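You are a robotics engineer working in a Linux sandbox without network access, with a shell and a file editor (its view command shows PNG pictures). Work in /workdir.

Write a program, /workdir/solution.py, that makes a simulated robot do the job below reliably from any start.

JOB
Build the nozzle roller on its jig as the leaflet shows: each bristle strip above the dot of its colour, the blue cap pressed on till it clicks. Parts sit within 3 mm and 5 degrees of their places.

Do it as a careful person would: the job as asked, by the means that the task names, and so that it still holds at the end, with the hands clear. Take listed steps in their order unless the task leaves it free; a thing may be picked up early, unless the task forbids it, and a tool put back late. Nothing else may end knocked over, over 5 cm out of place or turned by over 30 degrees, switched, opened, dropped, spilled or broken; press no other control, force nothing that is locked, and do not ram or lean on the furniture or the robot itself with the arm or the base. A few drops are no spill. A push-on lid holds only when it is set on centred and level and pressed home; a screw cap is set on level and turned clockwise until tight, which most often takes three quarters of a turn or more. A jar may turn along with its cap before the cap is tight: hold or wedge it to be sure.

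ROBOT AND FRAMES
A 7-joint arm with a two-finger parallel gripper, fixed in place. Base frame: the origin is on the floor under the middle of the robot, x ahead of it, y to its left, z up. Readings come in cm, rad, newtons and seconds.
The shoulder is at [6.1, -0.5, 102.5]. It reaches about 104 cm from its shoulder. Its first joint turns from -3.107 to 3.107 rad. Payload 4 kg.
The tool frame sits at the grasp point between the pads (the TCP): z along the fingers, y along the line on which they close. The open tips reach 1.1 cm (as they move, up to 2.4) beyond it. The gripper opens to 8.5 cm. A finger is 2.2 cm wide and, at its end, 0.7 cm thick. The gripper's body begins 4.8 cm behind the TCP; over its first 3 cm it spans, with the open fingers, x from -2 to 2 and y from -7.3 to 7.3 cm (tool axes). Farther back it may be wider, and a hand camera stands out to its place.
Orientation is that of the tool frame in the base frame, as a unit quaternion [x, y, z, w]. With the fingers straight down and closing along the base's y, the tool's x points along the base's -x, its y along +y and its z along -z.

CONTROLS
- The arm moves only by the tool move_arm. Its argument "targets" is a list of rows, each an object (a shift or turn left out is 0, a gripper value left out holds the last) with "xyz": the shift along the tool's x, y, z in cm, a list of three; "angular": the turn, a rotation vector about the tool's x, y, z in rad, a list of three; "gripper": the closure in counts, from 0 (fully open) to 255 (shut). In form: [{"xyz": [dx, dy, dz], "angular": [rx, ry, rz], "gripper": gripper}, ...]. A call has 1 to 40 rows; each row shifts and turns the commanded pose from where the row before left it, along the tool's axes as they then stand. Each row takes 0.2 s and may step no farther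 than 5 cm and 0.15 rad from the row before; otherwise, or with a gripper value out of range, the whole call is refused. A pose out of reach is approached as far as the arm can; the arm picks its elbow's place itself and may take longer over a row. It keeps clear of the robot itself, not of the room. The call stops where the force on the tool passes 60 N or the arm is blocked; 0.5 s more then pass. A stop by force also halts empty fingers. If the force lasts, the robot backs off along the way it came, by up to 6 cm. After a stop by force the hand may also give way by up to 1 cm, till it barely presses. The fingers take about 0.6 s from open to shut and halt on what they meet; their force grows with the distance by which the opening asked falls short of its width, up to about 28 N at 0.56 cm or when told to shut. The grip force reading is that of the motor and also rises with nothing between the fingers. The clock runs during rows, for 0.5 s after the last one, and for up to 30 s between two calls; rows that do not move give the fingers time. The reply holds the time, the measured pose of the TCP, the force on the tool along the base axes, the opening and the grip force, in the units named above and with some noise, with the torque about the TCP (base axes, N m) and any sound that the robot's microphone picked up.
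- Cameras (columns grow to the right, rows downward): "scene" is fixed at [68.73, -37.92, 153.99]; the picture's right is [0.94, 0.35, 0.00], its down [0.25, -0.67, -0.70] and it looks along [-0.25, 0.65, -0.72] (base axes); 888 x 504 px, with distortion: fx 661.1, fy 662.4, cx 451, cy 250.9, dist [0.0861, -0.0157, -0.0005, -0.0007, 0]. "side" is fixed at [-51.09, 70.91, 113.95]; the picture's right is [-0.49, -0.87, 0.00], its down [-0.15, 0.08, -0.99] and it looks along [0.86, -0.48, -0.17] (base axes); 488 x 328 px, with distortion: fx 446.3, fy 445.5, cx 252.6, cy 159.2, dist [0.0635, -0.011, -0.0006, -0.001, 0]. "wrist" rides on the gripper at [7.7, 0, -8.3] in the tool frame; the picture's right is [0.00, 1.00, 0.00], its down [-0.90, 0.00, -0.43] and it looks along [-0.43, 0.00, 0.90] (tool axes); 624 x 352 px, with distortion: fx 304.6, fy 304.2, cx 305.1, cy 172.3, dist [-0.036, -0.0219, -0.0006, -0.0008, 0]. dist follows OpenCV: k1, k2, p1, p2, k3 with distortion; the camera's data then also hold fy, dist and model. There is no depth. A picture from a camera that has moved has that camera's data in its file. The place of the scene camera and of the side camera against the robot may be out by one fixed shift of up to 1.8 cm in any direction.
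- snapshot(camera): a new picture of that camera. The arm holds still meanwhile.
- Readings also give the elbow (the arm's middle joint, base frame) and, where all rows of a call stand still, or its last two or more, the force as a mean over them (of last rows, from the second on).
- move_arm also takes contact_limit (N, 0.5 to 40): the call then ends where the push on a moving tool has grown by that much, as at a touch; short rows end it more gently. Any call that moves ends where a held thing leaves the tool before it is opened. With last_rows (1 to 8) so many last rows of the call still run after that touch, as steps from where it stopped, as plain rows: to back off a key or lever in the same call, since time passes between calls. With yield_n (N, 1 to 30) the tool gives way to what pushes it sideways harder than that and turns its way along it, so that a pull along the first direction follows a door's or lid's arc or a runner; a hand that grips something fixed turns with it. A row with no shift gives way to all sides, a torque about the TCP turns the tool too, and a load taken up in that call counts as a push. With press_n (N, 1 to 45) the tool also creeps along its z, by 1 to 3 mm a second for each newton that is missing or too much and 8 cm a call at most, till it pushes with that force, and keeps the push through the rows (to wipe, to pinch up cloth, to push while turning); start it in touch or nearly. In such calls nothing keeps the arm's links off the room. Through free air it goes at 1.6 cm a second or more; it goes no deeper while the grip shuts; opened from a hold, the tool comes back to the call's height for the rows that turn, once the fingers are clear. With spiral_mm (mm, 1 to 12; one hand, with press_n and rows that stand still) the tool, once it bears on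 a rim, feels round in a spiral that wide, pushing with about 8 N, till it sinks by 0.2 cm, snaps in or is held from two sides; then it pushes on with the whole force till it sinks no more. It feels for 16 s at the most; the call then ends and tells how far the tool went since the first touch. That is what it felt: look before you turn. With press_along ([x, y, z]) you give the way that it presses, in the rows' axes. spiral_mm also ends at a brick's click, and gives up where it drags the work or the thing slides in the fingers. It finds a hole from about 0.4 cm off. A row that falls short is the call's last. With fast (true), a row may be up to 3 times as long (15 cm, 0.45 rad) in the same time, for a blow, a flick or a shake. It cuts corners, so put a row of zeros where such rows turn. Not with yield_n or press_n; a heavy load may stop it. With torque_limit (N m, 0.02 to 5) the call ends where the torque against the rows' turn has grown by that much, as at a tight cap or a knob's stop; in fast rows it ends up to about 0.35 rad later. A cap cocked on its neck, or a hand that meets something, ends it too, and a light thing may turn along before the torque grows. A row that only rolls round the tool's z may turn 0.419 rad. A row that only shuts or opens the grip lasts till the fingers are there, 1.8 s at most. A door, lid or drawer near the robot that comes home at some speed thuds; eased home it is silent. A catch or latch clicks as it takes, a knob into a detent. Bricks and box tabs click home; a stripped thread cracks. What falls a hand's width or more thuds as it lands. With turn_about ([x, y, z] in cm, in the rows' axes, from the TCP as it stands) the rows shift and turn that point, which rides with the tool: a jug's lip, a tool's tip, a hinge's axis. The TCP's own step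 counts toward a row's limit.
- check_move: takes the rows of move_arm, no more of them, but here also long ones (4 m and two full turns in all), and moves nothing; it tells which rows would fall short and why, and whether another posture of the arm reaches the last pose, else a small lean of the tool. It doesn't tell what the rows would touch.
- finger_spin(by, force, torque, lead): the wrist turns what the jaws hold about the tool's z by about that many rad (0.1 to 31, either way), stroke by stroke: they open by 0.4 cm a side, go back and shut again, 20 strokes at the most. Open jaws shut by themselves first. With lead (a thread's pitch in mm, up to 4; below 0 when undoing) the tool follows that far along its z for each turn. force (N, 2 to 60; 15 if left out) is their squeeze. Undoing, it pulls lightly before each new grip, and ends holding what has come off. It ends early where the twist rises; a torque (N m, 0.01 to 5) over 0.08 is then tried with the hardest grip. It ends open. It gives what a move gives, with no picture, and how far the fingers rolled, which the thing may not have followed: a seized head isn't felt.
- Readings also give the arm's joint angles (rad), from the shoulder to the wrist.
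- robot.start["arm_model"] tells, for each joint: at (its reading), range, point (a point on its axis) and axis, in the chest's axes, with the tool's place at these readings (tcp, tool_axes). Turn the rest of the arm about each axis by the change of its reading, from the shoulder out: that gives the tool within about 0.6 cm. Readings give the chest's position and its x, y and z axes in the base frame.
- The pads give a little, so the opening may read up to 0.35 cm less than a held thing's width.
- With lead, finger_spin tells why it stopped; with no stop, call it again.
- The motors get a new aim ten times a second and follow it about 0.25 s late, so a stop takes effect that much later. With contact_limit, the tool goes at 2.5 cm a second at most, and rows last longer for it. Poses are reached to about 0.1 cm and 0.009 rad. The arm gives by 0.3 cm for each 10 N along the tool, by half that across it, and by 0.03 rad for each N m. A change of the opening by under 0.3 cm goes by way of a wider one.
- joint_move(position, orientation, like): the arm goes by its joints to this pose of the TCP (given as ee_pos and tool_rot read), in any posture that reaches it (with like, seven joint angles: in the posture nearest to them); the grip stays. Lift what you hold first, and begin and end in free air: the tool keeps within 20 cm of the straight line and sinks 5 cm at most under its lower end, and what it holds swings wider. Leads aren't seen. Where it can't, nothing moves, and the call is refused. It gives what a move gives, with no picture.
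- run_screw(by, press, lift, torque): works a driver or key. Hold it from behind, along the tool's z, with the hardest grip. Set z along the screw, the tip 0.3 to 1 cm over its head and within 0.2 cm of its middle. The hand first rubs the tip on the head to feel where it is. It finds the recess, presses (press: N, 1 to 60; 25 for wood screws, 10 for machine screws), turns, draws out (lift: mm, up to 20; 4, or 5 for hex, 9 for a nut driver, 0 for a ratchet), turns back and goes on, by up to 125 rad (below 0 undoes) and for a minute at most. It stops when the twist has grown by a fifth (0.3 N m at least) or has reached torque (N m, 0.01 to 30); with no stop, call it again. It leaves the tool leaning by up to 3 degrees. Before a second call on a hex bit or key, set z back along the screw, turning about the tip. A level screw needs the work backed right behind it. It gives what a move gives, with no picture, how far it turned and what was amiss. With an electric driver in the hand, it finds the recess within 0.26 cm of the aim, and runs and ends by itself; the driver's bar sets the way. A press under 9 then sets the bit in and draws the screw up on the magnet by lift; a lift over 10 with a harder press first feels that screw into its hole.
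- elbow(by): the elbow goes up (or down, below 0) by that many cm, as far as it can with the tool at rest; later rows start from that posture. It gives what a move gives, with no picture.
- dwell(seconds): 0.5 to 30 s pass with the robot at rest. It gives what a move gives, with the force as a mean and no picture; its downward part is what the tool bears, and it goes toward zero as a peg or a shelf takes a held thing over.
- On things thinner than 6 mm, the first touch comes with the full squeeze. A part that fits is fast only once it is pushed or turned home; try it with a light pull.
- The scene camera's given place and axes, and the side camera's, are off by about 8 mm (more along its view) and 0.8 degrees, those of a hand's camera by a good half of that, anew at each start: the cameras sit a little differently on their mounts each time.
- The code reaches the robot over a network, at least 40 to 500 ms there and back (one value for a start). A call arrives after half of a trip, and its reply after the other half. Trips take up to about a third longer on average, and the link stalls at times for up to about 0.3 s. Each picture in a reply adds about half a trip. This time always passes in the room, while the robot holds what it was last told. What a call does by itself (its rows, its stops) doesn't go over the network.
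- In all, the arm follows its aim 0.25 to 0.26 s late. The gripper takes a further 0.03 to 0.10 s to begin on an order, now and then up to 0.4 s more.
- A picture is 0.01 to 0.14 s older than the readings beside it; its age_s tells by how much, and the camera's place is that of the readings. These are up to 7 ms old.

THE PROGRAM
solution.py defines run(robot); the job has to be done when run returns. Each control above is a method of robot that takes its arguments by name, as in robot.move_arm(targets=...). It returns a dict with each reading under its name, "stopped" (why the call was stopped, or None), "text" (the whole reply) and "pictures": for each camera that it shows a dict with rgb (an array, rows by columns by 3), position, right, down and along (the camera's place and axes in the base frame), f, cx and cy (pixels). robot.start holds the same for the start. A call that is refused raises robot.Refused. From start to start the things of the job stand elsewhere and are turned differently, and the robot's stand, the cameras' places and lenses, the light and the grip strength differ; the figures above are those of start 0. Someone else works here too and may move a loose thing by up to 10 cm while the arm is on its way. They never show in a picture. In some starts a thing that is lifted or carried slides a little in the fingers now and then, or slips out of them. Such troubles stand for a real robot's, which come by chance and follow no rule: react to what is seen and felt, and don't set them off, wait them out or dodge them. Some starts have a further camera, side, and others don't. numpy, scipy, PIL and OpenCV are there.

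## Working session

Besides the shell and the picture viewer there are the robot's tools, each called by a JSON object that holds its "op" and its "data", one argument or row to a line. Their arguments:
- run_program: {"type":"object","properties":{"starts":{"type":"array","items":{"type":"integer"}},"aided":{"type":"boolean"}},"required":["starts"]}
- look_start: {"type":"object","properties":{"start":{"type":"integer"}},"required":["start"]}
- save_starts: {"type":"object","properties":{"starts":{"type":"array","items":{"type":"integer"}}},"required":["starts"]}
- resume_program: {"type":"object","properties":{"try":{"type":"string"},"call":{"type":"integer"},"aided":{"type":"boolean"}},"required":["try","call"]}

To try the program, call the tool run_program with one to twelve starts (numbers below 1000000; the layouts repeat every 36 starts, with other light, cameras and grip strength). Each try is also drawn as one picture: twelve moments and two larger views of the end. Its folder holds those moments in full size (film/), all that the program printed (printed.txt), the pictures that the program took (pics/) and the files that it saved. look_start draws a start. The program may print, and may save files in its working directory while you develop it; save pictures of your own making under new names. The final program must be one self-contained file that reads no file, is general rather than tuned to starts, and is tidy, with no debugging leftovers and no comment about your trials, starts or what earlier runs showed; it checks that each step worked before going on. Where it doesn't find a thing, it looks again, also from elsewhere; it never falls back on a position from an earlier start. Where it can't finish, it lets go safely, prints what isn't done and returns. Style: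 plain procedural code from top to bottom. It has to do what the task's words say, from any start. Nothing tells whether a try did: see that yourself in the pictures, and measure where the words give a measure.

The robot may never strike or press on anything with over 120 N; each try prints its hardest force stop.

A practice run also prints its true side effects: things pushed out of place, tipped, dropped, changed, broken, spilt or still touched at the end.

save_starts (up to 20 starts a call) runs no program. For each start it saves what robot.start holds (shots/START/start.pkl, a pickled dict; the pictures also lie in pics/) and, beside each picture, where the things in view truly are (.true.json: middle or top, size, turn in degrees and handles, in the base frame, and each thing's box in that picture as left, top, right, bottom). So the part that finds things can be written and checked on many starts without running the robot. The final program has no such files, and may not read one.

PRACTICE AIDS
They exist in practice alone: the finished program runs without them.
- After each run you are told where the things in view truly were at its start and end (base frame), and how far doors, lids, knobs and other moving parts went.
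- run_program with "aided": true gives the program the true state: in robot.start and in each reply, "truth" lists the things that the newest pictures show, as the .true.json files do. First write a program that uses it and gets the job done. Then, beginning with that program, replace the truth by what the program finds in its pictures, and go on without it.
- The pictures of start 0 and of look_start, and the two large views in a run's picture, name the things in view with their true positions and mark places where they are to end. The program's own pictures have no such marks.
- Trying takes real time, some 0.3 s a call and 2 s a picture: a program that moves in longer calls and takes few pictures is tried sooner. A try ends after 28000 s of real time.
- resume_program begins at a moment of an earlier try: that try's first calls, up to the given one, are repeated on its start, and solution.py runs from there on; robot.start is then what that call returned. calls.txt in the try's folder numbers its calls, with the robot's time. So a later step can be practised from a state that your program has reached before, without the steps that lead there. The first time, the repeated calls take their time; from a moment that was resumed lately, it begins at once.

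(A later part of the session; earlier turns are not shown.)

```bash
cd /workdir && cat src/80_discs* src/87_astray*
```

```text
# ---------------------------------------------------------------- the round parts
# A round part's frame lies in the middle of its underside, z up.

def ring_score(cam, name, cells, on_edge):
    """For each cell of the bench plan: how well this part shows there (0 to 1), and whether the cell is in view."""
    radius = DISCS[name]["radius"]
    height, face = (2 * radius, 0.2) if on_edge else (DISCS[name]["height"], 0.7 * radius)
    top, foot = (project(cam, on_bench(cells + level * UP)) for level in (height, 0))

    def ring(plan, radius):
        return np.array([np.roll(plan, tuple(offset), (0, 1))
                         for offset in np.round(circle(radius / PLAN_STEP, 0, 16)[0][:, :2]).astype(int)])

    light = np.log(cam["rgb"].mean(2) + 5)
    grey = np.clip((45 - np.ptp(cam["rgb"], axis=2)) / 15, 0, 1)
    cross = cv2.getStructuringElement(cv2.MORPH_CROSS, (3, 3))
    likeness = {"guard": colour_map(cam, "red"), "cap": colour_map(cam, "blue"), "pulley": light / 0.14,
                "bearing": (0.6 * cv2.dilate(light, cross) - 1.6 * cv2.erode(light, cross)) / 0.6}[name]
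    upper, lower = sample(likeness, top), sample(likeness, foot)
    inner = ring(upper, face)
    contrast = np.clip(inner - np.minimum(ring(upper, radius + 0.45), ring(lower, radius + 0.45)), 0, 1)
    if name in ("pulley", "bearing"):
        plain = np.maximum(sample(grey, foot), cells[..., 2] > 0)
        contrast *= ring(sample(grey, top), face) * ring(plain, radius + 0.45)
    hiding = set(job["blocks"]) - {*DISCS, "wall", "beyond", "tools"}
    high, low = unhidden(cam, hiding - {"plate", "rack"}), unhidden(cam, hiding)
    clear = [np.where(cells[..., 2] > 0, sample(high, pixels), sample(low, pixels)) for pixels in (top, foot)]
    visible = ring(clear[0], face) * ring(clear[1], radius + 0.45) > 0.5
    score = np.sort(np.where(visible, contrast, 1), 0)[1:6].mean(0)
    if name == "pulley" and not on_edge:
        score *= np.clip((inner.mean(0) - upper) / 1.8, 0, 1)
    return score, visible.mean(0) > 0.6


def disc_places(cams, name, astray=False):
    """(score, place in the jig's frame) of the spots where this part may lie, the likeliest first.

    A part that has gone astray may also lie on the plate or the rack, or stand on its edge.
    """
    steps = np.arange(-34, 34, PLAN_STEP)
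    cells = lattice(steps, steps, [0]).reshape(len(steps), -1, 3)
    cells, score = resting(cells) if astray else cells, 0
    for on_edge in range(1 + astray):
        scores, views = np.array([ring_score(cam, name, cells, on_edge) for cam in cams]).swapaxes(0, 1)
        mean = np.sum(scores * views, 0) / np.maximum(views.sum(0), min(len(cams), 1.7))
        score = np.maximum(score, (1 - 0.4 * on_edge) * cv2.GaussianBlur(mean, (0, 0), 0.8))
    score *= np.hypot(cells[..., 0], cells[..., 1]) > CORE_RADIUS + DISCS[name]["radius"]
    score *= distances(cells, set(job["blocks"]) - {"leaflet", "wall"}) > 0
    if len(cams) > 1:
        score *= 0.4 + 0.6 * over_bench(cells, 0.5)
    found = []
    while score.max() > 0.2 and len(found) < 6:
        peak = cells.reshape(-1, 3)[np.argmax(score)]
        close = np.linalg.norm((cells - peak)[..., :2], axis=2) < 2
        weights = close * np.maximum(score - 0.85 * score.max(), 0)
        found.append((score.max(), np.append(np.tensordot(weights, cells, 2)[:2] / weights.sum(), peak[2])))
        score[close] = 0
    return found


def note_disc(name, spot):
    job["blocks"][name] = dict(block(spot, spot[2] + DISCS[name]["height"], radius=DISCS[name]["radius"] + 0.1), spot=spot)


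def find_discs(names, astray=None, misses=()):
    """Looks over the bench until all these parts show clearly; spots where a close look failed count for less."""
    cams = []
    for camera_at in ((-8, -14), (-8, 14), (5, -8), (4, 16), (-20, 0), (8, -22), (-16, -24), (-16, 24)):
        cams.append(overview(camera_at))
        if len(cams) > (3 if astray else 1):
            job["bench"] = find_bench(cams)
            best = {name: max([(score * 0.7 ** sum(np.linalg.norm(spot - miss) < 1.5 for miss in misses), spot)
                               for score, spot in disc_places(cams, name, name == astray)],
                              key=lambda found: found[0], default=(0, None)) for name in names}
            if min(score for score, _ in best.values()) > 0.9 - 0.07 * len(cams):
                break
    note("discs", len(cams), {name: (round(float(s), 2), p is not None and p.round(1).tolist()) for name, (s, p) in best.items()}, job["bench"])
    for name, (score, spot) in best.items():
        job["blocks"].pop(name, None)
        if score > (0.1 if name == astray else 0.25):
            note_disc(name, spot)
    return cams


def disc_body(name):
    return np.vstack([circle(DISCS[name]["radius"], level, 12)[0] for level in (0, DISCS[name]["height"])])


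def disc_outline(name, facing):
    """The edges of a round part that show to a camera in this direction (in the part's frame)."""
    radius, height = DISCS[name]["radius"], DISCS[name]["height"]
    if name == "bearing":
        inner, outer = circle(SEAL_INNER, SEAL_TOP, 24), circle(SEAL_OUTER, SEAL_TOP, 24)
        return joined([(inner[0], -inner[1]), outer])
    arc = facing + np.radians(np.linspace(-80, 80, 21))
    pieces = [(radius * toward(arc), toward(arc + np.pi / 2)),
              (height * UP - radius * toward(arc), toward(arc - np.pi / 2))]
    return joined(pieces if name == "cap" else pieces + [circle(BORE_RADIUS, height, 14)])


def match_disc(cam, name, expected, changes, spread):
    """Finds the part's outline among the changes to the expected pose; returns the pose and how well it shows."""
    points, tangents = disc_outline(name, bearing_of(placed(cam["position"], inverse(expected))))
    smooth = cv2.GaussianBlur(cam["rgb"], (0, 0), 0.6)
    inner, outer = (sample(smooth, overlays(cam, points + side * np.cross(tangents, UP), expected, changes))
                    for side in (-0.08, 0.08))
    if name == "bearing":
        scores = np.tanh(np.log((outer.mean(2) + 5) / (inner.mean(2) + 5)) / 0.4).mean(1)
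    else:
        scores = np.tanh(np.linalg.norm(inner - outer, axis=2) / 40).mean(1)
    found, share = fit_outline(cam, (points, tangents), moved(expected, changes[np.argmax(scores)]), np.array(spread))
    note("disc fit", name, scores.max(), share, chained(inverse(expected), found)[0], turn_of(expected[1].T @ found[1]))
    return found, min(share, scores.max())


def disc_grip(name, lean):
    """The tool's pose in the part's frame, the fingertips just above its underside."""
    axes = hand_down(0.0, lean)
    return (0.15 + 1.1 * abs(np.sin(lean))) * UP - fingertip(2 * DISCS[name]["radius"]) * axes[:, 2], axes


def plan_pick(name, place):
    """Heading, lean and opening that give the most room to take the part at this place, or None."""
    diameter = 2 * DISCS[name]["radius"]
    under = [other for other, thing in job["blocks"].items() if thing["top"] < in_jig(place)[2] + 0.2]
    best = np.inf, None
    for width in (diameter + 1.4, diameter + 0.7):
        body = hand_points(width)
        for heading, lean in lattice(np.radians(np.arange(-180, 180, 10)), np.radians(np.arange(-25, 26, 5))):
            pose = chained((place, turn(heading * UP)), disc_grip(name, lean))
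            reach = min(spare_reach(pose), spare_reach(raised(pose, LOOK_HEIGHT)))
            cost = (5 * abs(lean) + max(abs(wrist_roll(pose)) - 2.5, 0) + 0.5 * max(1.5 - reach, 0) + 0.8 * (width < diameter + 1)
                    + 0.05 * abs(wrist_roll(pose) - job["reply"]["joint angles"][6]))
            if reach > -0.5 and cost < best[0]:
                room = gap(pose, body, [name] + under, bench=False)
                cost += 3 * max(1.2 - room, 0) + 0.6 * (not in_sight(name, place, raised(pose, LOOK_HEIGHT)))
                if room > 0.15 and cost < best[0]:
                    best = cost, (heading, lean, width)
    note("plan", name, in_jig(place), best)
    return best[1]


def in_sight(name, place, pose):
    """Whether the camera, with the tool at this pose, sees the whole of the part at this place."""
    eye = placed(CAMERA_PLACE, pose)
    rim = place + circle(DISCS[name]["radius"], 0.3, 8)[0]
    return gap((ORIGIN, np.eye(3)), np.linspace(eye, rim, 40).reshape(-1, 3), [name], bench=False) > 0


def close_look(name, spot, grasp, heading):
    """The pose of the part at or near this spot, seen from above its grasp; None if it does not show."""
    body = hand_points(opening())
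    views = [raised((grasp[0] + ahead * toward(heading), grasp[1]), LOOK_HEIGHT + higher)
             for ahead, higher in ((0, 0), (2.5, 0), (5, 0), (5, 4))]
    clear = [view for view in views if in_sight(name, on_bench(spot), view) and gap(view, body) > 1 and spare_reach(view) > -0.4]
    if not travel((clear + views)[0]):
        return None
    cam = picture()
    spots = [spot] + [place for score, place in disc_places([cam], name) if score > 0.5 and np.linalg.norm(place - spot) < 12]
    changes = lattice(*[np.arange(-0.8, 0.81, 0.04)] * 2, [0], [0], [0], [0])
    part, quality = max((match_disc(cam, name, (on_bench(place), turn(heading * UP)), changes, [0.2, 0.2, 0.01, 0.001, 0.001, 0.001])
                         for place in spots), key=lambda found: found[1])
    return part if quality > 0.35 else None


def take_disc(name):
    """Takes the part that lies flat at or near its noted spot; returns its pose in the tool frame, or None."""
    diameter, spot = 2 * DISCS[name]["radius"], job["blocks"][name]["spot"]
    for _ in range(3):
        plan = plan_pick(name, on_bench(spot))
        if plan is None:
            return None
        heading, lean, width = plan
        grip = disc_grip(name, lean)
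        set_opening(width)
        part = close_look(name, spot, chained((on_bench(spot), turn(heading * UP)), grip), heading)
        if part is None:
            return None
        spot, before = in_jig(part[0]), spot
        note_disc(name, spot)
        if np.linalg.norm(spot - before) < 0.7:
            break
    goal = chained(part, grip)[0]
    shift(goal + LOOK_HEIGHT * UP - where(ORIGIN), 1.5)
    shift(goal + (DISCS[name]["height"] + 1.0) * UP - where(ORIGIN), 1.5, rest=1)
    if not home_in(ORIGIN, goal, 2, 4):
        shift(0.12 * UP, rest=1)
    if where(ORIGIN)[2] < goal[2] + 0.3:
        send([{"gripper": 255}, {}, {}])
    note("gripped", opening(), job["reply"]["ft_force"], where(ORIGIN) - goal)
    if not diameter - 0.4 < opening() < diameter + 0.2:
        set_opening(width)
        shift(LOOK_HEIGHT * UP, 1.5)
        return None
    held = chained(inverse(tool_pose()), part)[0] * [1, 0, 1], inverse(grip)[1]
    job["taken"] = tool_pose(), placed(disc_body(name), held)
    shift(2 * UP, 1.0)
    return held


def shaft_pose(held):
    """The held part's pose on the top of the shaft, turned so that arm and hand have the most room."""
    body = hand_points(opening())

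    def cost(part):
        poses = [chained(moved(part, np.array([out, 0, up, 0, 0, 0])), inverse(held)) for out, up in ((2.6, 1.5), (0, -3))]
        return (max(2 - min(map(spare_reach, poses)), 0) + max(abs(wrist_roll(poses[0])) - 2.4, 0)
                + max(3 - gap(poses[0], body), 0) + 0.05 * abs(wrist_roll(poses[0]) - job["reply"]["joint angles"][6]))

    return min(((job["origin"] + SHAFT_TOP * UP, turn(heading * UP)) for heading in np.radians(np.arange(0, 360, 15))), key=cost)


def thread_disc(name, held):
    """Brings the held part onto the shaft; returns its pose in the tool frame, or None if it is gone."""
    radius = DISCS[name]["radius"]
    top = shaft_pose(held)
    beside = moved(top, np.array([radius + 0.5, 0, 1.2, 0, 0, 0]))
    slides = lattice(np.arange(-0.8, 0.81, 0.03), np.arange(-0.12, 0.13, 0.04), [0], [0], [0], [0])
    enough = 0.8 if name == "cap" else 1.0
    for attempt in range(5):
        travel(chained(beside, inverse(held)), placed(disc_body(name), held))
        if opening() < 2 * radius - 0.5:
            return None
        cam = picture()
        part, share = match_disc(cam, name, chained(cam["pose"], held), slides, [0.2, 0.1, 0.03, 0.003, 0.01, 0.001])
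        if share > 0.3:
            held = chained(inverse(cam["pose"]), part)
        shift(top[0] + UP - where(held[0]), 1.0, rest=1)
        if home_in(held[0], top[0] + 0.15 * UP, 3, 3):
            lower(held[0], top[0][2] - enough - 0.2, 0.15, 5)
        depth = top[0][2] - where(held[0])[2]
        note("depth", depth, top[1].T @ (where(held[0]) - top[0]), top[1].T @ job["reply"]["ft_force"])
        if depth < enough and (depth > -0.15 or attempt > 0):
            send([{}] * 3, press_n=4 if name == "cap" else 8, spiral_mm=3, press_along=(tool_pose()[1].T @ -UP).tolist())
            note("spiral", top[1].T @ (where(held[0]) - top[0]))
            lower(held[0], top[0][2] - enough - 0.2, 0.15, 5)
        if top[0][2] - where(held[0])[2] > enough:
            return held
        held = held[0] + tool_pose()[1].T @ (min(depth, 0.1) * UP), held[1]
        shift((top[0][2] + 1.2 - where(held[0])[2]) * UP, 0.5)
    note("! does not go on")
    rise_to(SHAFT_TOP + 5)
    stand_on_bench(placed(disc_body(name), held), tool_pose()[1])
    return None


def press_cap(top):
    """Presses on the cap with the shut fingertips, harder each time, until it clicks; returns how proud it stands."""
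    tip = fingertip(0) * UP
    need(hover(top, heading_now(), 0.0), "the cap is stuck above its seat")
    for force in (20, 30, 40):
        send([{}] * 8, press_n=force)
        proud = where(tip)[2] - top[2]
        clicked = "snap" in job["heard"] or "click" in job["heard"]
        note("press", force, proud, job["reply"]["ft_force"])
        if proud < -0.2 or (clicked and proud < 0.07):
            return proud
    need(clicked, "the cap did not click home")
    return proud


def seat_disc(name, held):
    """Lets the held part down the shaft; tells whether its top is then felt where it belongs."""
    radius, height, seat = (DISCS[name][key] for key in ("radius", "height", "seat"))
    job["heard"] = ""
    held = thread_disc(name, held)
    if held and name != "cap":
        slide_down(held[0], job["origin"][2] + seat, 0.15)
    set_opening(2 * radius + 1.6)
    rise_to(SHAFT_TOP + 4.5)
    top = job["origin"] + (seat + height) * UP
    proud = press_cap(top) if name == "cap" else feel_top(top, heading_now(), 2 * SHAFT_RADIUS + 0.5)
    rise_to(SHAFT_TOP + 4.5)
    need(proud < 0.25, f"the {name} is stuck above its seat")
    if proud < -0.2:
        note("! disc lost", name)
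        return False
    job["blocks"][f"fitted {name}"] = block((0, 0), seat + height, radius=radius)
    return True


# ---------------------------------------------------------------- a round part that has gone astray

def rim_match(cam, body, shifts):
    """For each shift of this convex body: how much of its silhouette lies on edges, and how much of it is in view."""
    corners = project(cam, body).astype(np.float32)
    hull = cv2.convexHull(corners)[:, 0]
    hull = np.vstack([hull, hull[:1]])
    run = np.append(0, np.cumsum(np.linalg.norm(np.diff(hull, axis=0), axis=1)))
    rim = np.column_stack([np.interp(np.linspace(0, run[-1], 32, endpoint=False), run, column) for column in hull.T])
    across = 1.6 * unit(np.roll(rim, 1, 0) - np.roll(rim, -1, 0))[:, ::-1] * [1, -1]
    pixels = rim + (project(cam, body.mean(0) + shifts) - project(cam, body.mean(0)))[:, None]
    contrast = np.linalg.norm(sample(cam["rgb"], pixels + across) - sample(cam["rgb"], pixels - across), axis=2)
    visible = sample(cam["free"], pixels)
    return np.mean(np.tanh(contrast / 40) * visible, 1), visible.mean(1)


def hollowness(cams, middle, axis):
    """How hollow the cap's face on this side of its middle looks: the shading between its centre and its rim."""
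    plane = np.linalg.svd(axis[None])[2][::-1]
    face = middle + DISCS["cap"]["height"] / 2 * axis
    total, views = 0, 0.1
    for cam in cams:
        inner, outer = (project(cam, face + circle(radius, 0, 16)[0] @ plane) for radius in (0.8, 1.3))
        light = np.log(cam["rgb"][..., 2] + 10)
        weight = max(unit(cam["position"] - face) @ axis - 0.2, 0) * sample(cam["free"], inner).min()
        total, views = total + weight * np.abs(sample(light, outer) - sample(light, inner)).mean(), views + weight
    return total / views


def inspect_disc(name, spot):
    """The part's pose, however it lies at this spot, from close views all round it; None if it does not show."""
    radius, height = DISCS[name]["radius"], DISCS[name]["height"]
    job["blocks"][name]["top"] = spot[2] + 2 * radius
    views = unblocked(look_round(on_bench(spot + radius * UP)), on_bench(spot + circle(radius, height, 8)[0]))
    floors = resting(spot + lattice(*[np.arange(-1.5, 1.51, 0.12)] * 2, [0]))
    floors = np.vstack([floors * [1, 1, 0] + level * UP for level in np.unique(floors[:, 2])])
    tilts = [ORIGIN] + [tilt * toward(angle) for tilt, angle in lattice((0.5, np.pi / 2), np.radians(np.arange(0, 360, 15)))]
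    best = 0.0, None
    for tilt in tilts:
        body = disc_body(name) @ turn(tilt).T
        foot = on_bench(spot) - np.append(body.mean(0)[:2], body[:, 2].min())
        shifts = on_bench(floors) - on_bench(spot)
        on_edges, in_view = sum((np.array(rim_match(view, foot + body, shifts)) for view in views), np.zeros((2, len(shifts))))
        scores = on_edges / np.maximum(in_view, 1.5) - 0.06 * tilt.any()
        best = max(best, (scores.max(), (foot + shifts[np.argmax(scores)], turn(tilt))), key=lambda found: found[0])
    score, part = best
    note("! inspected", name, score, part and in_jig(placed(height / 2 * UP, part)), part and part[1][:, 2] @ job["axes"])
    if score < 0.53:
        return None
    if name == "cap":
        upper, lower = (hollowness(views, placed(height / 2 * UP, part), side * part[1][:, 2]) for side in (1, -1))
        note("! hollow", upper, lower)
        if upper > (lower or 0.12):
            return chained(part, (height * UP, turn([np.pi, 0, 0])))
    return part


def turn_disc(name, part):
    """Takes a part that stands on edge or upside down, and lays it down up to a quarter turn nearer to right side up.

    Tells whether there was room to grip it.
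    """
    width, body = 2 * DISCS[name]["radius"], placed(disc_body(name), part)
    hand, axis = hand_points(width + 1.2), part[1][:, 2]
    wanted = np.arccos(np.clip(axis[2], 0, 1))
    bearings = np.radians(np.arange(0, 360, 20)) if axis[2] < -0.99 else [bearing_of(axis)]
    best = np.inf, None, None
    for bearing, way, lean in lattice(bearings, (1, -1), np.radians(np.arange(-40, 56, 5))):
        axes = hand_down(bearing + (way < 0) * np.pi, lean)
        tip = body.mean(0) + 0.5 * axes[:, 2]
        tip[2] = max(tip[2], body[:, 2].min() + 0.15 + 1.1 * abs(np.sin(lean)))
        goal, last = (tip - fingertip(width) * axes[:, 2], axes), np.clip(lean + way * wanted, -0.62, 0.92)
        short = wanted - way * (last - lean)
        if short < (0.3 if axis[2] < -0.5 else 0.7):
            best = min(best, (crowding(goal, hand) + 2 * short + 0.5 * abs(lean), goal, last), key=lambda plan: plan[0])
    cost, goal, last = best
    note("! turn", cost, goal and goal[1][:, 2] @ job["axes"], last)
    if cost > 6:
        return False
    job["blocks"][name] = block(in_jig(body.mean(0)), in_jig(body)[:, 2].max(), radius=width / 2)
    holding = grasp(goal, width + 1.2)
    del job["blocks"][name]
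    if holding:
        carried = placed(body, inverse(goal))
        job["taken"] = tool_pose(), carried
        shift(3 * UP, 0.7)
        stand_on_bench(carried, hand_down(0.0, last))
        withdraw(width + 1.6)
    return True


def take_astray(name, others, misses):
    """Seeks the part anywhere and takes it, or else betters how it lies; returns its pose in the tool frame, or None."""
    find_discs([name] + others, name, misses)
    if name not in job["blocks"]:
        return None
    spot = job["blocks"][name]["spot"]
    part = inspect_disc(name, spot)
    del job["blocks"][name]
    held, flat = None, part is not None and part[1][2, 2] > 0.99
    if flat and plan_pick(name, part[0]):
        note_disc(name, in_jig(part[0]))
        progress = held = take_disc(name)
    elif part:
        body = placed(disc_body(name), part)
        top = np.append(body.mean(0)[:2], body[:, 2].max())
        progress = (not flat and turn_disc(name, part)) or drag_clear(body, [top])
    if not (part and progress):
        misses.append(spot)
    return held
```

```bash
cd /workdir && cat src/30_pics* src/35_fit* src/60_survey*
```

```text
# ---------------------------------------------------------------- pictures

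def camera_of(picture):
    axes = np.array([picture["right"], picture["down"], picture["along"]], float).T
    lens = np.array([[picture["f"], 0, picture["cx"]], [0, picture.get("fy", picture["f"]), picture["cy"]], [0, 0, 1]])
    return {"rgb": np.asarray(picture["rgb"], np.float32), "position": np.array(picture["position"], float),
            "axes": axes, "lens": lens, "dist": np.array(picture.get("dist", np.zeros(5)), float)}


def remounted(cam, mount):
    """The camera shifted and turned, in its own axes, by the error of its mount."""
    return dict(cam, position=cam["position"] + cam["axes"] @ mount[:3], axes=cam["axes"] @ turn(mount[3:6]))


def project(cam, points):
    """Pixels of the points; those behind or far beside the camera land far outside the picture."""
    local = (points - cam["position"]) @ cam["axes"]
    depth = np.maximum(local[..., 2], 1e-3)
    x, y = local[..., 0] / depth, local[..., 1] / depth
    square = x * x + y * y
    k1, k2, p1, p2, k3 = cam["dist"]
    held = np.minimum(square, 2.2)
    gain = 1 + held * (k1 + held * (k2 + held * k3))
    inside = square < 2.2
    bent = np.stack([x * gain + inside * (2 * p1 * x * y + p2 * (square + 2 * x * x)),
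                     y * gain + inside * (p1 * (square + 2 * y * y) + 2 * p2 * x * y)], -1)
    return np.clip(bent * np.diag(cam["lens"])[:2] + cam["lens"][:2, 2], -5000, 5000)


def point_at_height(cam, pixel, height):
    flat = cv2.undistortPoints(np.array([[pixel]], float), cam["lens"], cam["dist"])[0, 0]
    ray = cam["axes"] @ np.append(flat, 1.0)
    return cam["position"] + ray * (height - cam["position"][2]) / min(ray[2], -0.02)


def sample(image, pixels):
    """The image's values at these pixels; zero outside it."""
    flat = pixels.reshape(-1, 2).astype(np.float32)
    count = len(flat)
    flat = np.vstack([flat, np.zeros((-count % 1000, 2), np.float32)]).reshape(-1, 1000, 2)
    values = cv2.remap(np.asarray(image, np.float32), flat, None, cv2.INTER_LINEAR)
    return values.reshape(-1, *image.shape[2:])[:count].reshape(pixels.shape[:-1] + image.shape[2:])


def in_frame(cam, pixels, margin=4):
    rows, columns = cam["rgb"].shape[:2]
    return np.all((pixels > margin) & (pixels < np.array([columns, rows]) - 1 - margin), -1)


def colour_map(cam, name, slack=0.0):
    """How surely each pixel has this colour, from 0 to 1; slack admits paler shades."""
    hue, saturation, value = cv2.split(cv2.cvtColor(cam["rgb"], cv2.COLOR_RGB2HSV))
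    middle, spread, least = COLOURS[name]
    off = np.abs((hue - middle + 180) % 360 - 180)
    return (np.clip((spread - off) / 4 + 0.5, 0, 1) * np.clip((saturation + slack - least) / 0.12 + 0.5, 0, 1)
            * np.clip((value - 18) / 12, 0, 1))


def blobs(weights, least):
    """Label picture and (label, middle pixel, area) of the patches with at least so many pixels."""
    count, labels, stats, middles = cv2.connectedComponentsWithStats((weights > 0.5).astype(np.uint8))
    return labels, [(i, middles[i], stats[i, 4]) for i in range(1, count) if stats[i, 4] >= least]


def outline_mask(cam, points):
    """The pixels that the convex body round these points covers."""
    mask = np.zeros(cam["rgb"].shape[:2], np.uint8)
    ahead = points[(points - cam["position"]) @ cam["axes"][:, 2] > 1]
    if len(ahead) > 2:
        cv2.fillConvexPoly(mask, cv2.convexHull(np.round(project(cam, ahead)).astype(np.int32)), 1)
    return mask


def image_normals(cam, points, tangents):
    pixels = project(cam, points)
    along = unit(project(cam, points + 0.02 * tangents) - pixels)
    return pixels, along, along[..., ::-1] * [1, -1]


def nearest_edges(cam, points, tangents, reach):
    """For each model point: the strongest edge across it within reach pixels, its normal and its contrast."""
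    pixels, along, normal = image_normals(cam, points, tangents)
    steps = np.arange(-reach - 1.5, reach + 1.51, 0.25)
    line = pixels[:, None] + steps[None, :, None] * normal[:, None]
    profile = np.mean([sample(cam["rgb"], line + side * along[:, None]) for side in (-0.7, 0, 0.7)], 0)
    slope = np.linalg.norm(profile[:, 6:] - profile[:, :-6], axis=2)
    steps = steps[3:-3]
    peak = np.argmax((slope * (1 - 0.25 * (steps / reach) ** 2))[:, 3:-3], 1) + 3
    near = np.take_along_axis(slope, peak[:, None] + np.arange(-3, 4), 1)
    weights = np.maximum(near - 0.75 * near[:, 3:4], 0) + 1e-6
    offset = steps[peak] + 0.25 * (weights @ np.arange(-3, 4)) / weights.sum(1)
    contrast = near[:, 3] * (near[:, 3] > np.maximum(near[:, 0], near[:, 6])) * in_frame(cam, pixels)
    return pixels + offset[:, None] * normal, normal, contrast


def colour_balance(rgb):
    """Gains that make the picture's bright, plain surfaces grey."""
    pixels = rgb[::3, ::3].reshape(-1, 3) + 1
    light = pixels.mean(1)
    chosen = (light > np.percentile(light, 45)) & (pixels.max(1) < 253)
    if chosen.sum() < 100:
        return np.ones(3, np.float32)
    return (1 / np.median(pixels[chosen] / light[chosen, None], 0)).astype(np.float32)


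def unhidden(cam, names):
    """The pixels that neither the fingers nor these obstacles cover."""
    covered = sum(outline_mask(cam, block_corners(job["blocks"][name])) for name in names if name in job["blocks"])
    return (cam["free"] & (covered == 0)).astype(np.float32)


def overlays(cam, points, pose, changes):
    """The pixels of the points for each of these changes to their pose."""
    return project(cam, placed(np.einsum("cij,nj->cni", turn(changes[:, 3:]), points) + changes[:, None, :3], pose))


def fit_outline(cam, outline, start, spread):
    """Pulls the outline from the start pose onto the picture's edges; spread tells how free each way is.

    Returns the pose and the share of the outline that lies on edges.
    """
    points, tangents = outline
    change = np.zeros(6)
    for reach in (3.5, 2.0, 1.5):
        pose = moved(start, change)
        edges, normals, contrast = nearest_edges(cam, placed(points, pose), tangents @ pose[1].T, reach)
        good = contrast > 9

        def misfit(change):
            across = np.sum((project(cam, placed(points, moved(start, change))) - edges) * normals, 1)[good]
            return np.concatenate([0.5 * np.sign(across) * np.sqrt(np.log1p((across / 0.5) ** 2)), 0.6 * change / spread])

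        fit = least_squares(misfit, change, x_scale=spread)
        change = fit.x
    return moved(start, change), np.sum(np.abs(fit.fun[:-6]) < 0.55) / len(points)


# ---------------------------------------------------------------- finding the jig and its surroundings

def core_guesses(cam):
    """(score, place) of the purple patches that look like the core standing on its dark plate."""
    labels, patches = blobs(cv2.blur(colour_map(cam, "purple"), (3, 3)), 25)
    light = cam["rgb"].mean(2)
    guesses = []
    for _, middle, _ in sorted(patches, key=lambda patch: -patch[2])[:12]:
        place = point_at_height(cam, middle, BENCH_HEIGHT + (CORE_FOOT + CORE_TOP) / 2) * [1, 1, 0] + BENCH_HEIGHT * UP
        if np.linalg.norm(place - job["shoulder"]) < 105:
            body = outline_mask(cam, place + np.vstack([circle(CORE_RADIUS, z, 12)[0] for z in (CORE_FOOT, CORE_TOP)]))
            purple = np.isin(labels, np.setdiff1d(labels[body > 0], [0]))
            match = np.sum(purple & (body > 0)) / max(np.sum(purple | (body > 0)), 1)
            plate = sample(light, project(cam, place + circle(4.2, PLATE_TOP, 24)[0]))
            guesses.append((match * np.mean(plate < 0.55 * np.percentile(light, 75)), place))
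    return [guess for guess in guesses if guess[0] > 0.2]


def take_ready_pose(direction):
    """Brings the hand high over the floor in this direction, with the elbow up and the joints mid-range."""
    side = np.sign(job["reply"]["joint angles"][6]) or 1.0
    pose = job["shoulder"] + 34 * toward(direction) + 11 * UP, hand_down(direction + np.pi + 2.2 * side, 0.15)
    try:
        job["reply"] = job["robot"].joint_move(
            position=pose[0].tolist(), orientation=Rotation.from_matrix(pose[1]).as_quat().tolist(),
            like=[float(direction), 0.1, 0.0, 1.5, 0.0, 1.4, float(2.2 * side)])
        send([{}] * 2)
    except job["robot"].Refused:
        travel(pose)


def dot_patches(cam, colour, height):
    """(pixel, place) of the patches of this colour that have a dot's size and a dark surround."""
    light = cam["rgb"].mean(2)
    found = []
    for _, middle, area in blobs(colour_map(cam, colour), 20)[1]:
        place = point_at_height(cam, middle, height)
        whole = cv2.contourArea(project(cam, place + circle(DOT_RADIUS, 0, 24)[0]).astype(np.float32))
        surround = np.median(sample(light, project(cam, place + circle(1.25, 0, 16)[0])))
        if 0.5 * whole < area < 2.1 * whole and surround < 0.6 * np.percentile(light, 75):
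            found.append((middle, place))
    return found


def jig_from_dots(cam, near):
    """Middle of the jig's plate and the direction of its yellow dots, or None."""
    dots = {colour: [place for _, place in dot_patches(cam, colour, BENCH_HEIGHT + PLATE_TOP)
                     if np.linalg.norm(place - near) < 16] for colour in ("yellow", "green")}
    for colour, other, quarter in (("yellow", "green", 0), ("green", "yellow", np.pi / 2)):
        for a, b in itertools.combinations(dots[colour], 2):
            middle, across = (a + b) / 2, np.cross(UP, b - a) / 2
            third = any(np.linalg.norm(place - middle - side * across) < 0.8 for place in dots[other] for side in (-1, 1))
            if third and abs(np.linalg.norm(b - a) - 2 * DOT_CIRCLE) < 0.9:
                return middle - PLATE_TOP * UP, bearing_of(b - a) + quarter
    return None


def spot_jig(cams):
    """Looks from above at each likely core in these pictures until the jig's dots show."""
    guesses = sorted((guess for cam in cams for guess in core_guesses(cam)), key=lambda guess: -guess[0])
    for _, place in guesses[:4]:
        job.update(origin=place, axes=np.eye(3), blocks={"all": block((0, 0), LEAFLET_TOP - 1, radius=60)})
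        take_ready_pose(azimuth(place))
        for aside in (0.6, -0.6):
            go_look(place, 47, azimuth(place) - aside * np.sign(job["reply"]["joint angles"][6]), np.radians(72))
            cam = raw_picture()
            found = jig_from_dots(cam, place)
            if found:
                job.update(origin=found[0], axes=turn((found[1] - np.pi / 2) * UP))
                return cam
    return None


def find_jig():
    job.update(origin=BENCH_HEIGHT * UP, axes=np.eye(3), blocks={})
    fixed = [name for name in job["robot"].start["pictures"] if name != "wrist"]

    def balanced(shot):
        cam = camera_of(shot)
        return dict(cam, rgb=cam["rgb"] * colour_balance(cam["rgb"]))

    cam = spot_jig([balanced(shot) for shot in job["robot"].start["pictures"].values()])
    for direction in (0.0, 0.9, -0.9, 1.8, -1.8):
        if cam is None:
            take_ready_pose(direction)
            cam = spot_jig([balanced(job["robot"].snapshot(camera=name)["pictures"][name]) for name in fixed + ["wrist"]])
    need(cam is not None, "the jig was not found")
    return cam


def jig_outline():
    """Edge points and tangents of the dots and of the core's top, in the jig's frame."""
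    dot = circle(DOT_RADIUS, PLATE_TOP, 16)
    arc = np.radians(np.linspace(16, 74, 8))
    quarter = [(dot[0] + [DOT_CIRCLE, 0, 0], dot[1]),
               (CORE_RADIUS * toward(arc) + CORE_TOP * UP, toward(arc + np.pi / 2)),
               segment((SLOT_FLOOR, -0.3, CORE_TOP), (SLOT_FLOOR, 0.3, CORE_TOP), 4)]
    for side in (-1, 1):
        quarter.append(segment((1.06, side * SLOT_HALF, CORE_TOP), (1.16, side * SLOT_HALF, CORE_TOP), 2))
        quarter.append(segment((1.45, side * NECK_HALF, CORE_TOP), (1.6, side * NECK_HALF, CORE_TOP), 2))
    points, tangents = joined(quarter)
    return joined([(points @ turn(k * np.pi / 2 * UP).T, tangents @ turn(k * np.pi / 2 * UP).T) for k in range(4)])


def fit_jig(cams, height, doubt):
    """Fits the jig's pose and the camera's mount to the pictures and to a bench height; tells whether they agree."""
    values = np.concatenate([job["mount"], job["origin"], [bearing_of(job["axes"][:, 0])]])

    def in_base(points, values):
        return points @ turn(values[9] * UP).T + values[6:9]

    def mount_misfit(values):
        return 0.2 * np.append(values[:6] / [0.4, 0.4, 0.4, 0.008, 0.008, 0.008], np.full(20, (values[8] - height) / doubt))

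    matches = []
    for cam in cams:
        for k, colour in enumerate(("green", "yellow") * 2):
            dot = DOT_CIRCLE * toward(k * np.pi / 2) + PLATE_TOP * UP
            matches += [(cam, dot, pixel) for pixel, place in dot_patches(cam, colour, values[8] + PLATE_TOP)
                        if np.linalg.norm(place - in_base(dot, values)) < 2.8]
    if len(matches) < 8:
        return False
    values = least_squares(lambda v: np.concatenate(
        [project(remounted(cam, v), in_base(dot, v)) - pixel for cam, dot, pixel in matches] + [2 * mount_misfit(v)]),
        values, loss="soft_l1", f_scale=0.5).x

    points, tangents = jig_outline()
    low, rim = points[:, 2] < CORE_FOOT, np.isclose(np.hypot(*points[:, :2].T), CORE_RADIUS)
    core = np.vstack([circle(CORE_RADIUS + 0.3, z, 20)[0] for z in (PLATE_TOP, CORE_TOP)])
    shaft = np.vstack([circle(SHAFT_RADIUS + 0.15, z, 12)[0] for z in (CORE_TOP, SHAFT_TOP)])
    for reach in (3.5, 2.0, 1.5):
        seen = []
        for raw in cams:
            cam, world = remounted(raw, values), in_base(points, values)
            edges, normals, contrast = nearest_edges(cam, world, tangents @ turn(values[9] * UP).T, reach)
            pixels = project(cam, world)
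            hidden = np.where(low, sample(outline_mask(cam, in_base(core, values)), pixels),
                              sample(outline_mask(cam, in_base(shaft, values)), pixels))
            facing = np.sum((world - values[6:9])[:, :2] * (cam["position"] - world)[:, :2], 1) > 0
            good = (contrast > 15) & (hidden < 0.1) & ~(rim & facing) & (sample(cam["free"], pixels) > 0.9)
            seen.append((raw, points[good], edges[good], normals[good]))
        fit = least_squares(lambda v: np.concatenate(
            [np.sum((project(remounted(raw, v), in_base(model, v)) - edges) * normals, 1)
             for raw, model, edges, normals in seen] + [mount_misfit(v)]), values, loss="cauchy", f_scale=0.3)
        values = fit.x
    note("jig", len(fit.fun), np.median(np.abs(fit.fun)), values)
    if len(fit.fun) < 250 or np.median(np.abs(fit.fun)) > 0.45:
        return False
    job.update(mount=values[:6], origin=values[6:9], axes=turn(values[9] * UP))
    return True


def calibrate(first):
    """Walks the camera round the core and returns its pictures once jig and mount are fitted."""
    job["blocks"] = {"core": block((0, 0), SHAFT_TOP, radius=2.5), "near": block((0, 0), RACK_STRIP_TOP + 2, radius=40)}
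    top = job["origin"] + CORE_TOP * UP
    direction = azimuth(top)
    cams = [first]
    rolls = -np.sign(job["reply"]["joint angles"][6]) * np.array([-2.5, -1.7, -0.8, 0.0, 0.8, 1.7, 2.5])
    for distance in (19, 22):
        for roll in rolls:
            lean = 0.3 if abs(roll) > 2 else 0.18
            pose = view_pose(top, distance, turn(-lean * toward(direction + np.pi / 2)) @ hand_down(direction + np.pi + roll))
            if spare_reach(pose) > 0 and travel(pose):
                cams.append(raw_picture())
        if fit_jig(cams, BENCH_HEIGHT, 10):
            higher = feel_top(job["origin"] + SHAFT_TOP * UP, heading_now())
            rise_to(SHAFT_TOP + 8)
            if higher > -1 and fit_jig(cams, job["origin"][2] + higher, 0.03):
                return [remounted(cam, job["mount"]) for cam in cams]
        rolls = rolls[::-1]
    need(False, "the jig could not be measured")


def overview(camera_at):
    """A picture of the bench from high over this place in the jig's frame."""
    place = on_bench([*camera_at, 0])
    side = np.sign(job["reply"]["joint angles"][6])
    set_opening(8.5)
    go_look(place + 8 * toward(azimuth(place)), 44, azimuth(place) - 0.5 * side, np.radians(78))
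    return picture()


def colour_votes(cams, colour, points, hiding):
    """For each point: in how many pictures it has this colour, and in how many these obstacles leave it in view."""
    total, views = 0, 0
    for cam in cams:
        pixels = project(cam, points)
        visible = sample(unhidden(cam, hiding), pixels) > 0.9
        total, views = total + visible * sample(colour_map(cam, colour), pixels), views + visible
    return total, views


def standing_strips(cams, colour):
    """Places (jig frame) of the upright strips of this colour away from the core, the clearest first."""
    steps = np.arange(-30, 30, 0.25)
    cells = lattice(steps, steps, [0])
    heights = np.linspace(RACK_TOP + 1.5, RACK_STRIP_TOP - 0.5, 5)
    total, views = np.sum(colour_votes(cams, colour, on_bench(cells + heights[:, None, None] * UP), ["core"]), 1)
    score = ndimage.gaussian_filter((total / np.maximum(views, 10)).reshape(len(steps), -1), 0.7).ravel()
    score[np.linalg.norm(cells, axis=1) < 7] = 0
    found = []
    while score.max() > 0.55:
        close = np.linalg.norm(cells - cells[np.argmax(score)], axis=1) < 2.6
        weights = close * np.maximum(score - 0.8 * score.max(), 0)
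        found.append(weights @ cells / weights.sum())
        note("strip", colour, score.max(), found[-1])
        score[close] = 0
    return found


def leaflet_blur(cams, mark, skew):
    """How much the pictures disagree about the print on a leaflet that passes through the mark at this skew."""
    sheet = lattice([0], np.arange(-9, 30, 0.25), np.arange(-3.5, 8, 0.25)) @ block(mark, 0, slope=LEAFLET_SLOPE, skew=skew)["shear"]
    prints, weights = [], []
    for cam in cams:
        pixels, light = project(cam, on_bench(mark + sheet)), np.log(cam["rgb"].mean(2) + 5)
        prints.append(sample(light - cv2.GaussianBlur(light, (0, 0), 6), pixels))
        weights.append(sample(unhidden(cam, ["core", "shaft"]), pixels))
    prints = np.clip(prints, -0.3, 0.3) * weights
    return -np.sum(prints.sum(0) ** 2 - np.sum(prints ** 2, 0))


def find_leaflet(cams):
    """Finds the leaflet by its top view: a blue middle in a red ring on a dark square."""
    slant = unit(np.array([LEAFLET_SLOPE, 0, 1]))
    plane = np.array([slant, [0, 1, 0], [0, 0, 0]]) @ job["axes"].T
    corners = lattice((-2.3, -1.8, 1.8, 2.3), (-2.3, -1.8, 1.8, 2.3), [0]) @ plane
    margin = lattice((-2, 0, 2), (-5, 5), [0]) @ plane
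    found = []
    for cam in cams:
        light, red = cam["rgb"].mean(2), cam["rgb"][..., 0] - cam["rgb"][..., 1]
        for _, middle, area in blobs(colour_map(cam, "blue"), 12)[1]:
            place = point_at_height(cam, middle, job["origin"][2] + LEAFLET_MARK[2])
            whole = cv2.contourArea(project(cam, place + circle(0.85, 0, 24)[0] @ plane).astype(np.float32))
            dark, white = (np.median(sample(light, project(cam, place + points))) for points in (corners, margin))
            ring = np.median(sample(red, project(cam, place + circle(1.05, 0, 16)[0] @ plane)))
            if 0.4 * whole < area < 1.6 * whole and 0 < dark < 0.45 * white and ring > 5:
                found.append(in_jig(place))
    if found:
        mark = np.median(found, 0)
        skew = min(np.arange(-0.15, 0.151, 0.01), key=lambda skew: leaflet_blur(cams, mark, skew))
        x, y = mark[0] - skew * LEAFLET_MARK[1], mark[1] - LEAFLET_MARK[1]
        x -= LEAFLET_MARK[0]
        note("leaflet at", x, y, np.degrees(-skew))
        job["blocks"]["leaflet"] = block((x + 6, y), LEAFLET_TOP, (6, LEAFLET_HALF), 0, LEAFLET_SLOPE, skew)
        job["blocks"]["wall"] = block((x + LEAFLET_FOOT + 31, y), 150, (30, 100))
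    return bool(found)


def find_tray(cams):
    steps = np.arange(-45, 45, 0.5)
    cells = lattice(steps, steps, [TRAY_TOP])
    red = np.max([sample(colour_map(cam, "red"), project(cam, on_bench(cells))) for cam in cams], 0)
    labels, patches = blobs(red.reshape(len(steps), -1), 400)
    for label, _, _ in patches:
        inside = cells[ndimage.binary_opening(labels == label, np.ones((11, 11))).ravel(), :2]
        if len(inside):
            low, high = inside.min(0), inside.max(0)
            for index, side in enumerate(np.vstack([np.eye(2), -np.eye(2)])):
                job["blocks"][f"tray wall {index}"] = block((low + high + side * (high - low)) / 2, TRAY_TOP,
                                                            (1 - abs(side)) * (high - low) / 2, 0.45)
            note("tray", low, high)


def find_bench(cams):
    """Finds the corner (jig frame) between the bench's front edge and its near end."""
    across, along = np.arange(-40, 11, 0.5), np.arange(-40, 30, 0.5)
    plan = lattice(across, along, [0])
    beside = np.abs(np.abs(plan).max(1) - PLATE_HALF - 3) < 2
    shades = np.log1p([sample(cam["rgb"] * cam["free"][..., None], project(cam, on_bench(plan))) for cam in cams])
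    known = shades[beside & (shades.min(2) > 0)]
    if len(known) < 50:
        return plan[0, :2]
    off = shades - np.median(known, 0)
    plain = np.any((np.abs(off.mean(2) - 0.15) < 0.45) & (np.ptp(off, axis=2) < 0.09), 0)
    labels = ndimage.label(ndimage.binary_opening(plain.reshape(len(across), -1), np.ones((3, 3))))[0].ravel()
    return plan[beside | np.isin(labels, np.setdiff1d(labels[beside], [0])), :2].min(0)


def survey(cams):
    """Finds the strips, the rack, the leaflet, the tray and the round parts."""
    job["blocks"].update(core=block((0, 0), CORE_TOP, radius=CORE_RADIUS), plate=block((0, 0), PLATE_TOP, [PLATE_HALF] * 2),
                         shaft=block((0, 0), SHAFT_TOP, radius=SHAFT_RADIUS + 0.6))
    job["dots"] = {"green": bearing_of(job["axes"][:, 0]), "yellow": bearing_of(job["axes"][:, 1])}
    for camera_at in (None, (-14, 12), (-14, -12), (0, 0), (-20, 0)):
        if camera_at is not None:
            cams.append(overview(camera_at))
        strips = {colour: standing_strips(cams, colour)[:2] for colour in ("yellow", "green")}
        places = strips["yellow"] + strips["green"]
        if len(places) == 4:
            quarters = turn(np.round(bearing_of(np.mean(places, 0)) / (np.pi / 2) - 1) * np.pi / 2 * UP)
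            job["axes"] = job["axes"] @ quarters
            strips = {colour: [place @ quarters for place in found] for colour, found in strips.items()}
            if find_leaflet(cams):
                break
    places = strips["yellow"] + strips["green"]
    need(len(places) == 4, "the four bristle strips were not found")
    need("leaflet" in job["blocks"], "the leaflet was not found")
    job["strips"] = [(colour, place) for colour in ("yellow", "green") for place in sorted(strips[colour], key=lambda p: p[0])]
    job["blocks"]["rack"] = block(np.mean(places, 0), RACK_TOP, np.ptp(places, axis=0)[:2] / 2 + 2.7)
    for index, (_, place) in enumerate(job["strips"]):
        job["blocks"][f"strip {index}"] = block(place, RACK_STRIP_TOP, (FOOT_HALF, STRIP_DEPTH / 2 - 0.2), 0.3)
    job["blocks"]["beyond"] = block((0, NEXT_STATION + 30), 9, (60, 30))
    job["blocks"]["tools"] = block((34, NEXT_STATION + 30), LEAFLET_TOP, (30, 30))
    del job["blocks"]["near"]
    cams.append(overview((-8, 15)))
    find_tray(cams[-1:])
    job["bench"] = find_bench(cams)
```

```bash
cd /workdir && ls runs | tail -5; grep -h 'fallen\|drag' runs/030_start31/notes.txt | cut -c1-150 | head -30; grep -h 'fallen\|drag' runs/030_start19/notes.txt | cut -c1-150 | head -4; grep -h 'fallen\|drag' runs/030_start3/notes.txt | cut -c1-150 | head -4; grep -h 'leaflet at' runs/030*/notes.txt
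```

```text
029_start14
029_start5
030_start19
030_start3
030_start31
[62 139s] fallen 0.928 0.018 [7.921 5.172 0.202] [ 0.022 -1.     0.003] 0.265
[62 139s] ! no drag
[87 227s] fallen 0.94 0.027 [7.938 5.145 0.251] [-0.025  1.     0.016] -0.116
[87 227s] ! drag -16.3 [ 8.477 10.413  2.888] [-0.5  1.   0. ] [ 0.131  0.094 -0.987]
[118 336s] fallen 0.944 0.028 [7.747 5.578 0.257] [-0.027  1.     0.014] -0.1
[118 336s] ! drag -16.018 [ 8.128 10.902  2.963] [0. 1. 0.] [ 0.152  0.178 -0.972]
[149 443s] fallen 0.932 0.02 [7.726 5.967 0.338] [-0.029  1.     0.009] -0.133
[149 443s] ! drag -16.027 [ 8.124 10.642  3.065] [0. 1. 0.] [ 0.246  0.278 -0.929]
[179 540s] fallen 0.938 0.019 [7.775 6.344 0.297] [-0.032  0.999  0.007] -0.133
[179 540s] ! drag -11.253 [ 8.387 11.643  2.914] [-0.5 -3.   0. ] [ 0.113  0.126 -0.986]
[210 649s] fallen 0.944 0.029 [7.483 4.853 0.281] [-0.033  0.999  0.015] -0.101
[210 649s] ! drag -10.407 [7.473 9.666 2.751] [ 0. -3.  0.] [ 0.017  0.004 -1.   ]
[242 756s] fallen 0.93 0.026 [7.33  3.713 0.308] [ 0.052 -0.999 -0.013] -0.038
[242 756s] ! drag -16.891 [7.382 8.86  2.809] [0.5 1.  0. ] [ 0.037  0.071 -0.997]
[273 863s] fallen 0.932 0.03 [7.284 3.78  0.336] [-0.044  0.999  0.016] -0.174
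[273 863s] ! drag -8.243 [7.815 8.145 2.959] [-0. -4.  0.] [ 0.118 -0.082 -0.99 ]
[304 980s] fallen 0.933 0.027 [7.246 1.681 0.36 ] [-0.047  0.999  0.019] -0.201
[304 980s] ! drag -14.823 [7.464 6.08  2.951] [0.5 3.  0. ] [ 0.057 -0.131 -0.99 ]
[335 1099s] fallen 0.935 0.025 [7.381 2.179 0.305] [-0.05   0.999  0.016] -0.136
[335 1099s] ! drag -14.448 [7.831 7.404 2.998] [0.5 3.  0. ] [ 0.17   0.112 -0.979]
[366 1211s] fallen 0.934 0.026 [7.38  2.323 0.385] [-0.059  0.998  0.021] -0.119
[366 1211s] ! drag -7.77 [7.662 6.549 3.107] [-0. -4.  0.] [ 0.126 -0.169 -0.977]
[397 1325s] fallen 0.926 0.013 [7.376 0.324 0.381] [ 0.06  -0.998 -0.012] -0.213
[397 1325s] ! drag -8.896 [7.849 5.162 3.075] [ 0. -3.  0.] [ 0.109 -0.337 -0.935]
[429 1440s] fallen 0.928 0.011 [ 7.415 -1.094  0.354] [ 0.06  -0.998 -0.016] -0.197
[429 1440s] ! drag -14.5 [7.889 3.192 3.015] [0. 4. 0.] [ 0.085 -0.159 -0.984]
[66 141s] fallen 0.942 0.039 [10.434  5.766  0.332] [-0.046 -0.999 -0.002] -0.193
[66 141s] ! no drag
[91 215s] fallen 0.942 0.036 [10.434  5.742  0.324] [0.048 0.999 0.012] -0.183
[91 215s] ! no drag
[64 143s] fallen 0.94 0.023 [9.407 6.117 0.312] [ 0.096 -0.995 -0.012] -0.165
[64 143s] ! no drag
[89 221s] fallen 0.938 0.025 [9.408 6.133 0.314] [ 0.098 -0.995 -0.015] -0.167
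[89 221s] ! no drag
[27 50s] leaflet at 11.157 1.492 -5.157
[25 42s] leaflet at 10.737 0.897 5.157
[24 46s] leaflet at 9.641 7.519 -5.157
```

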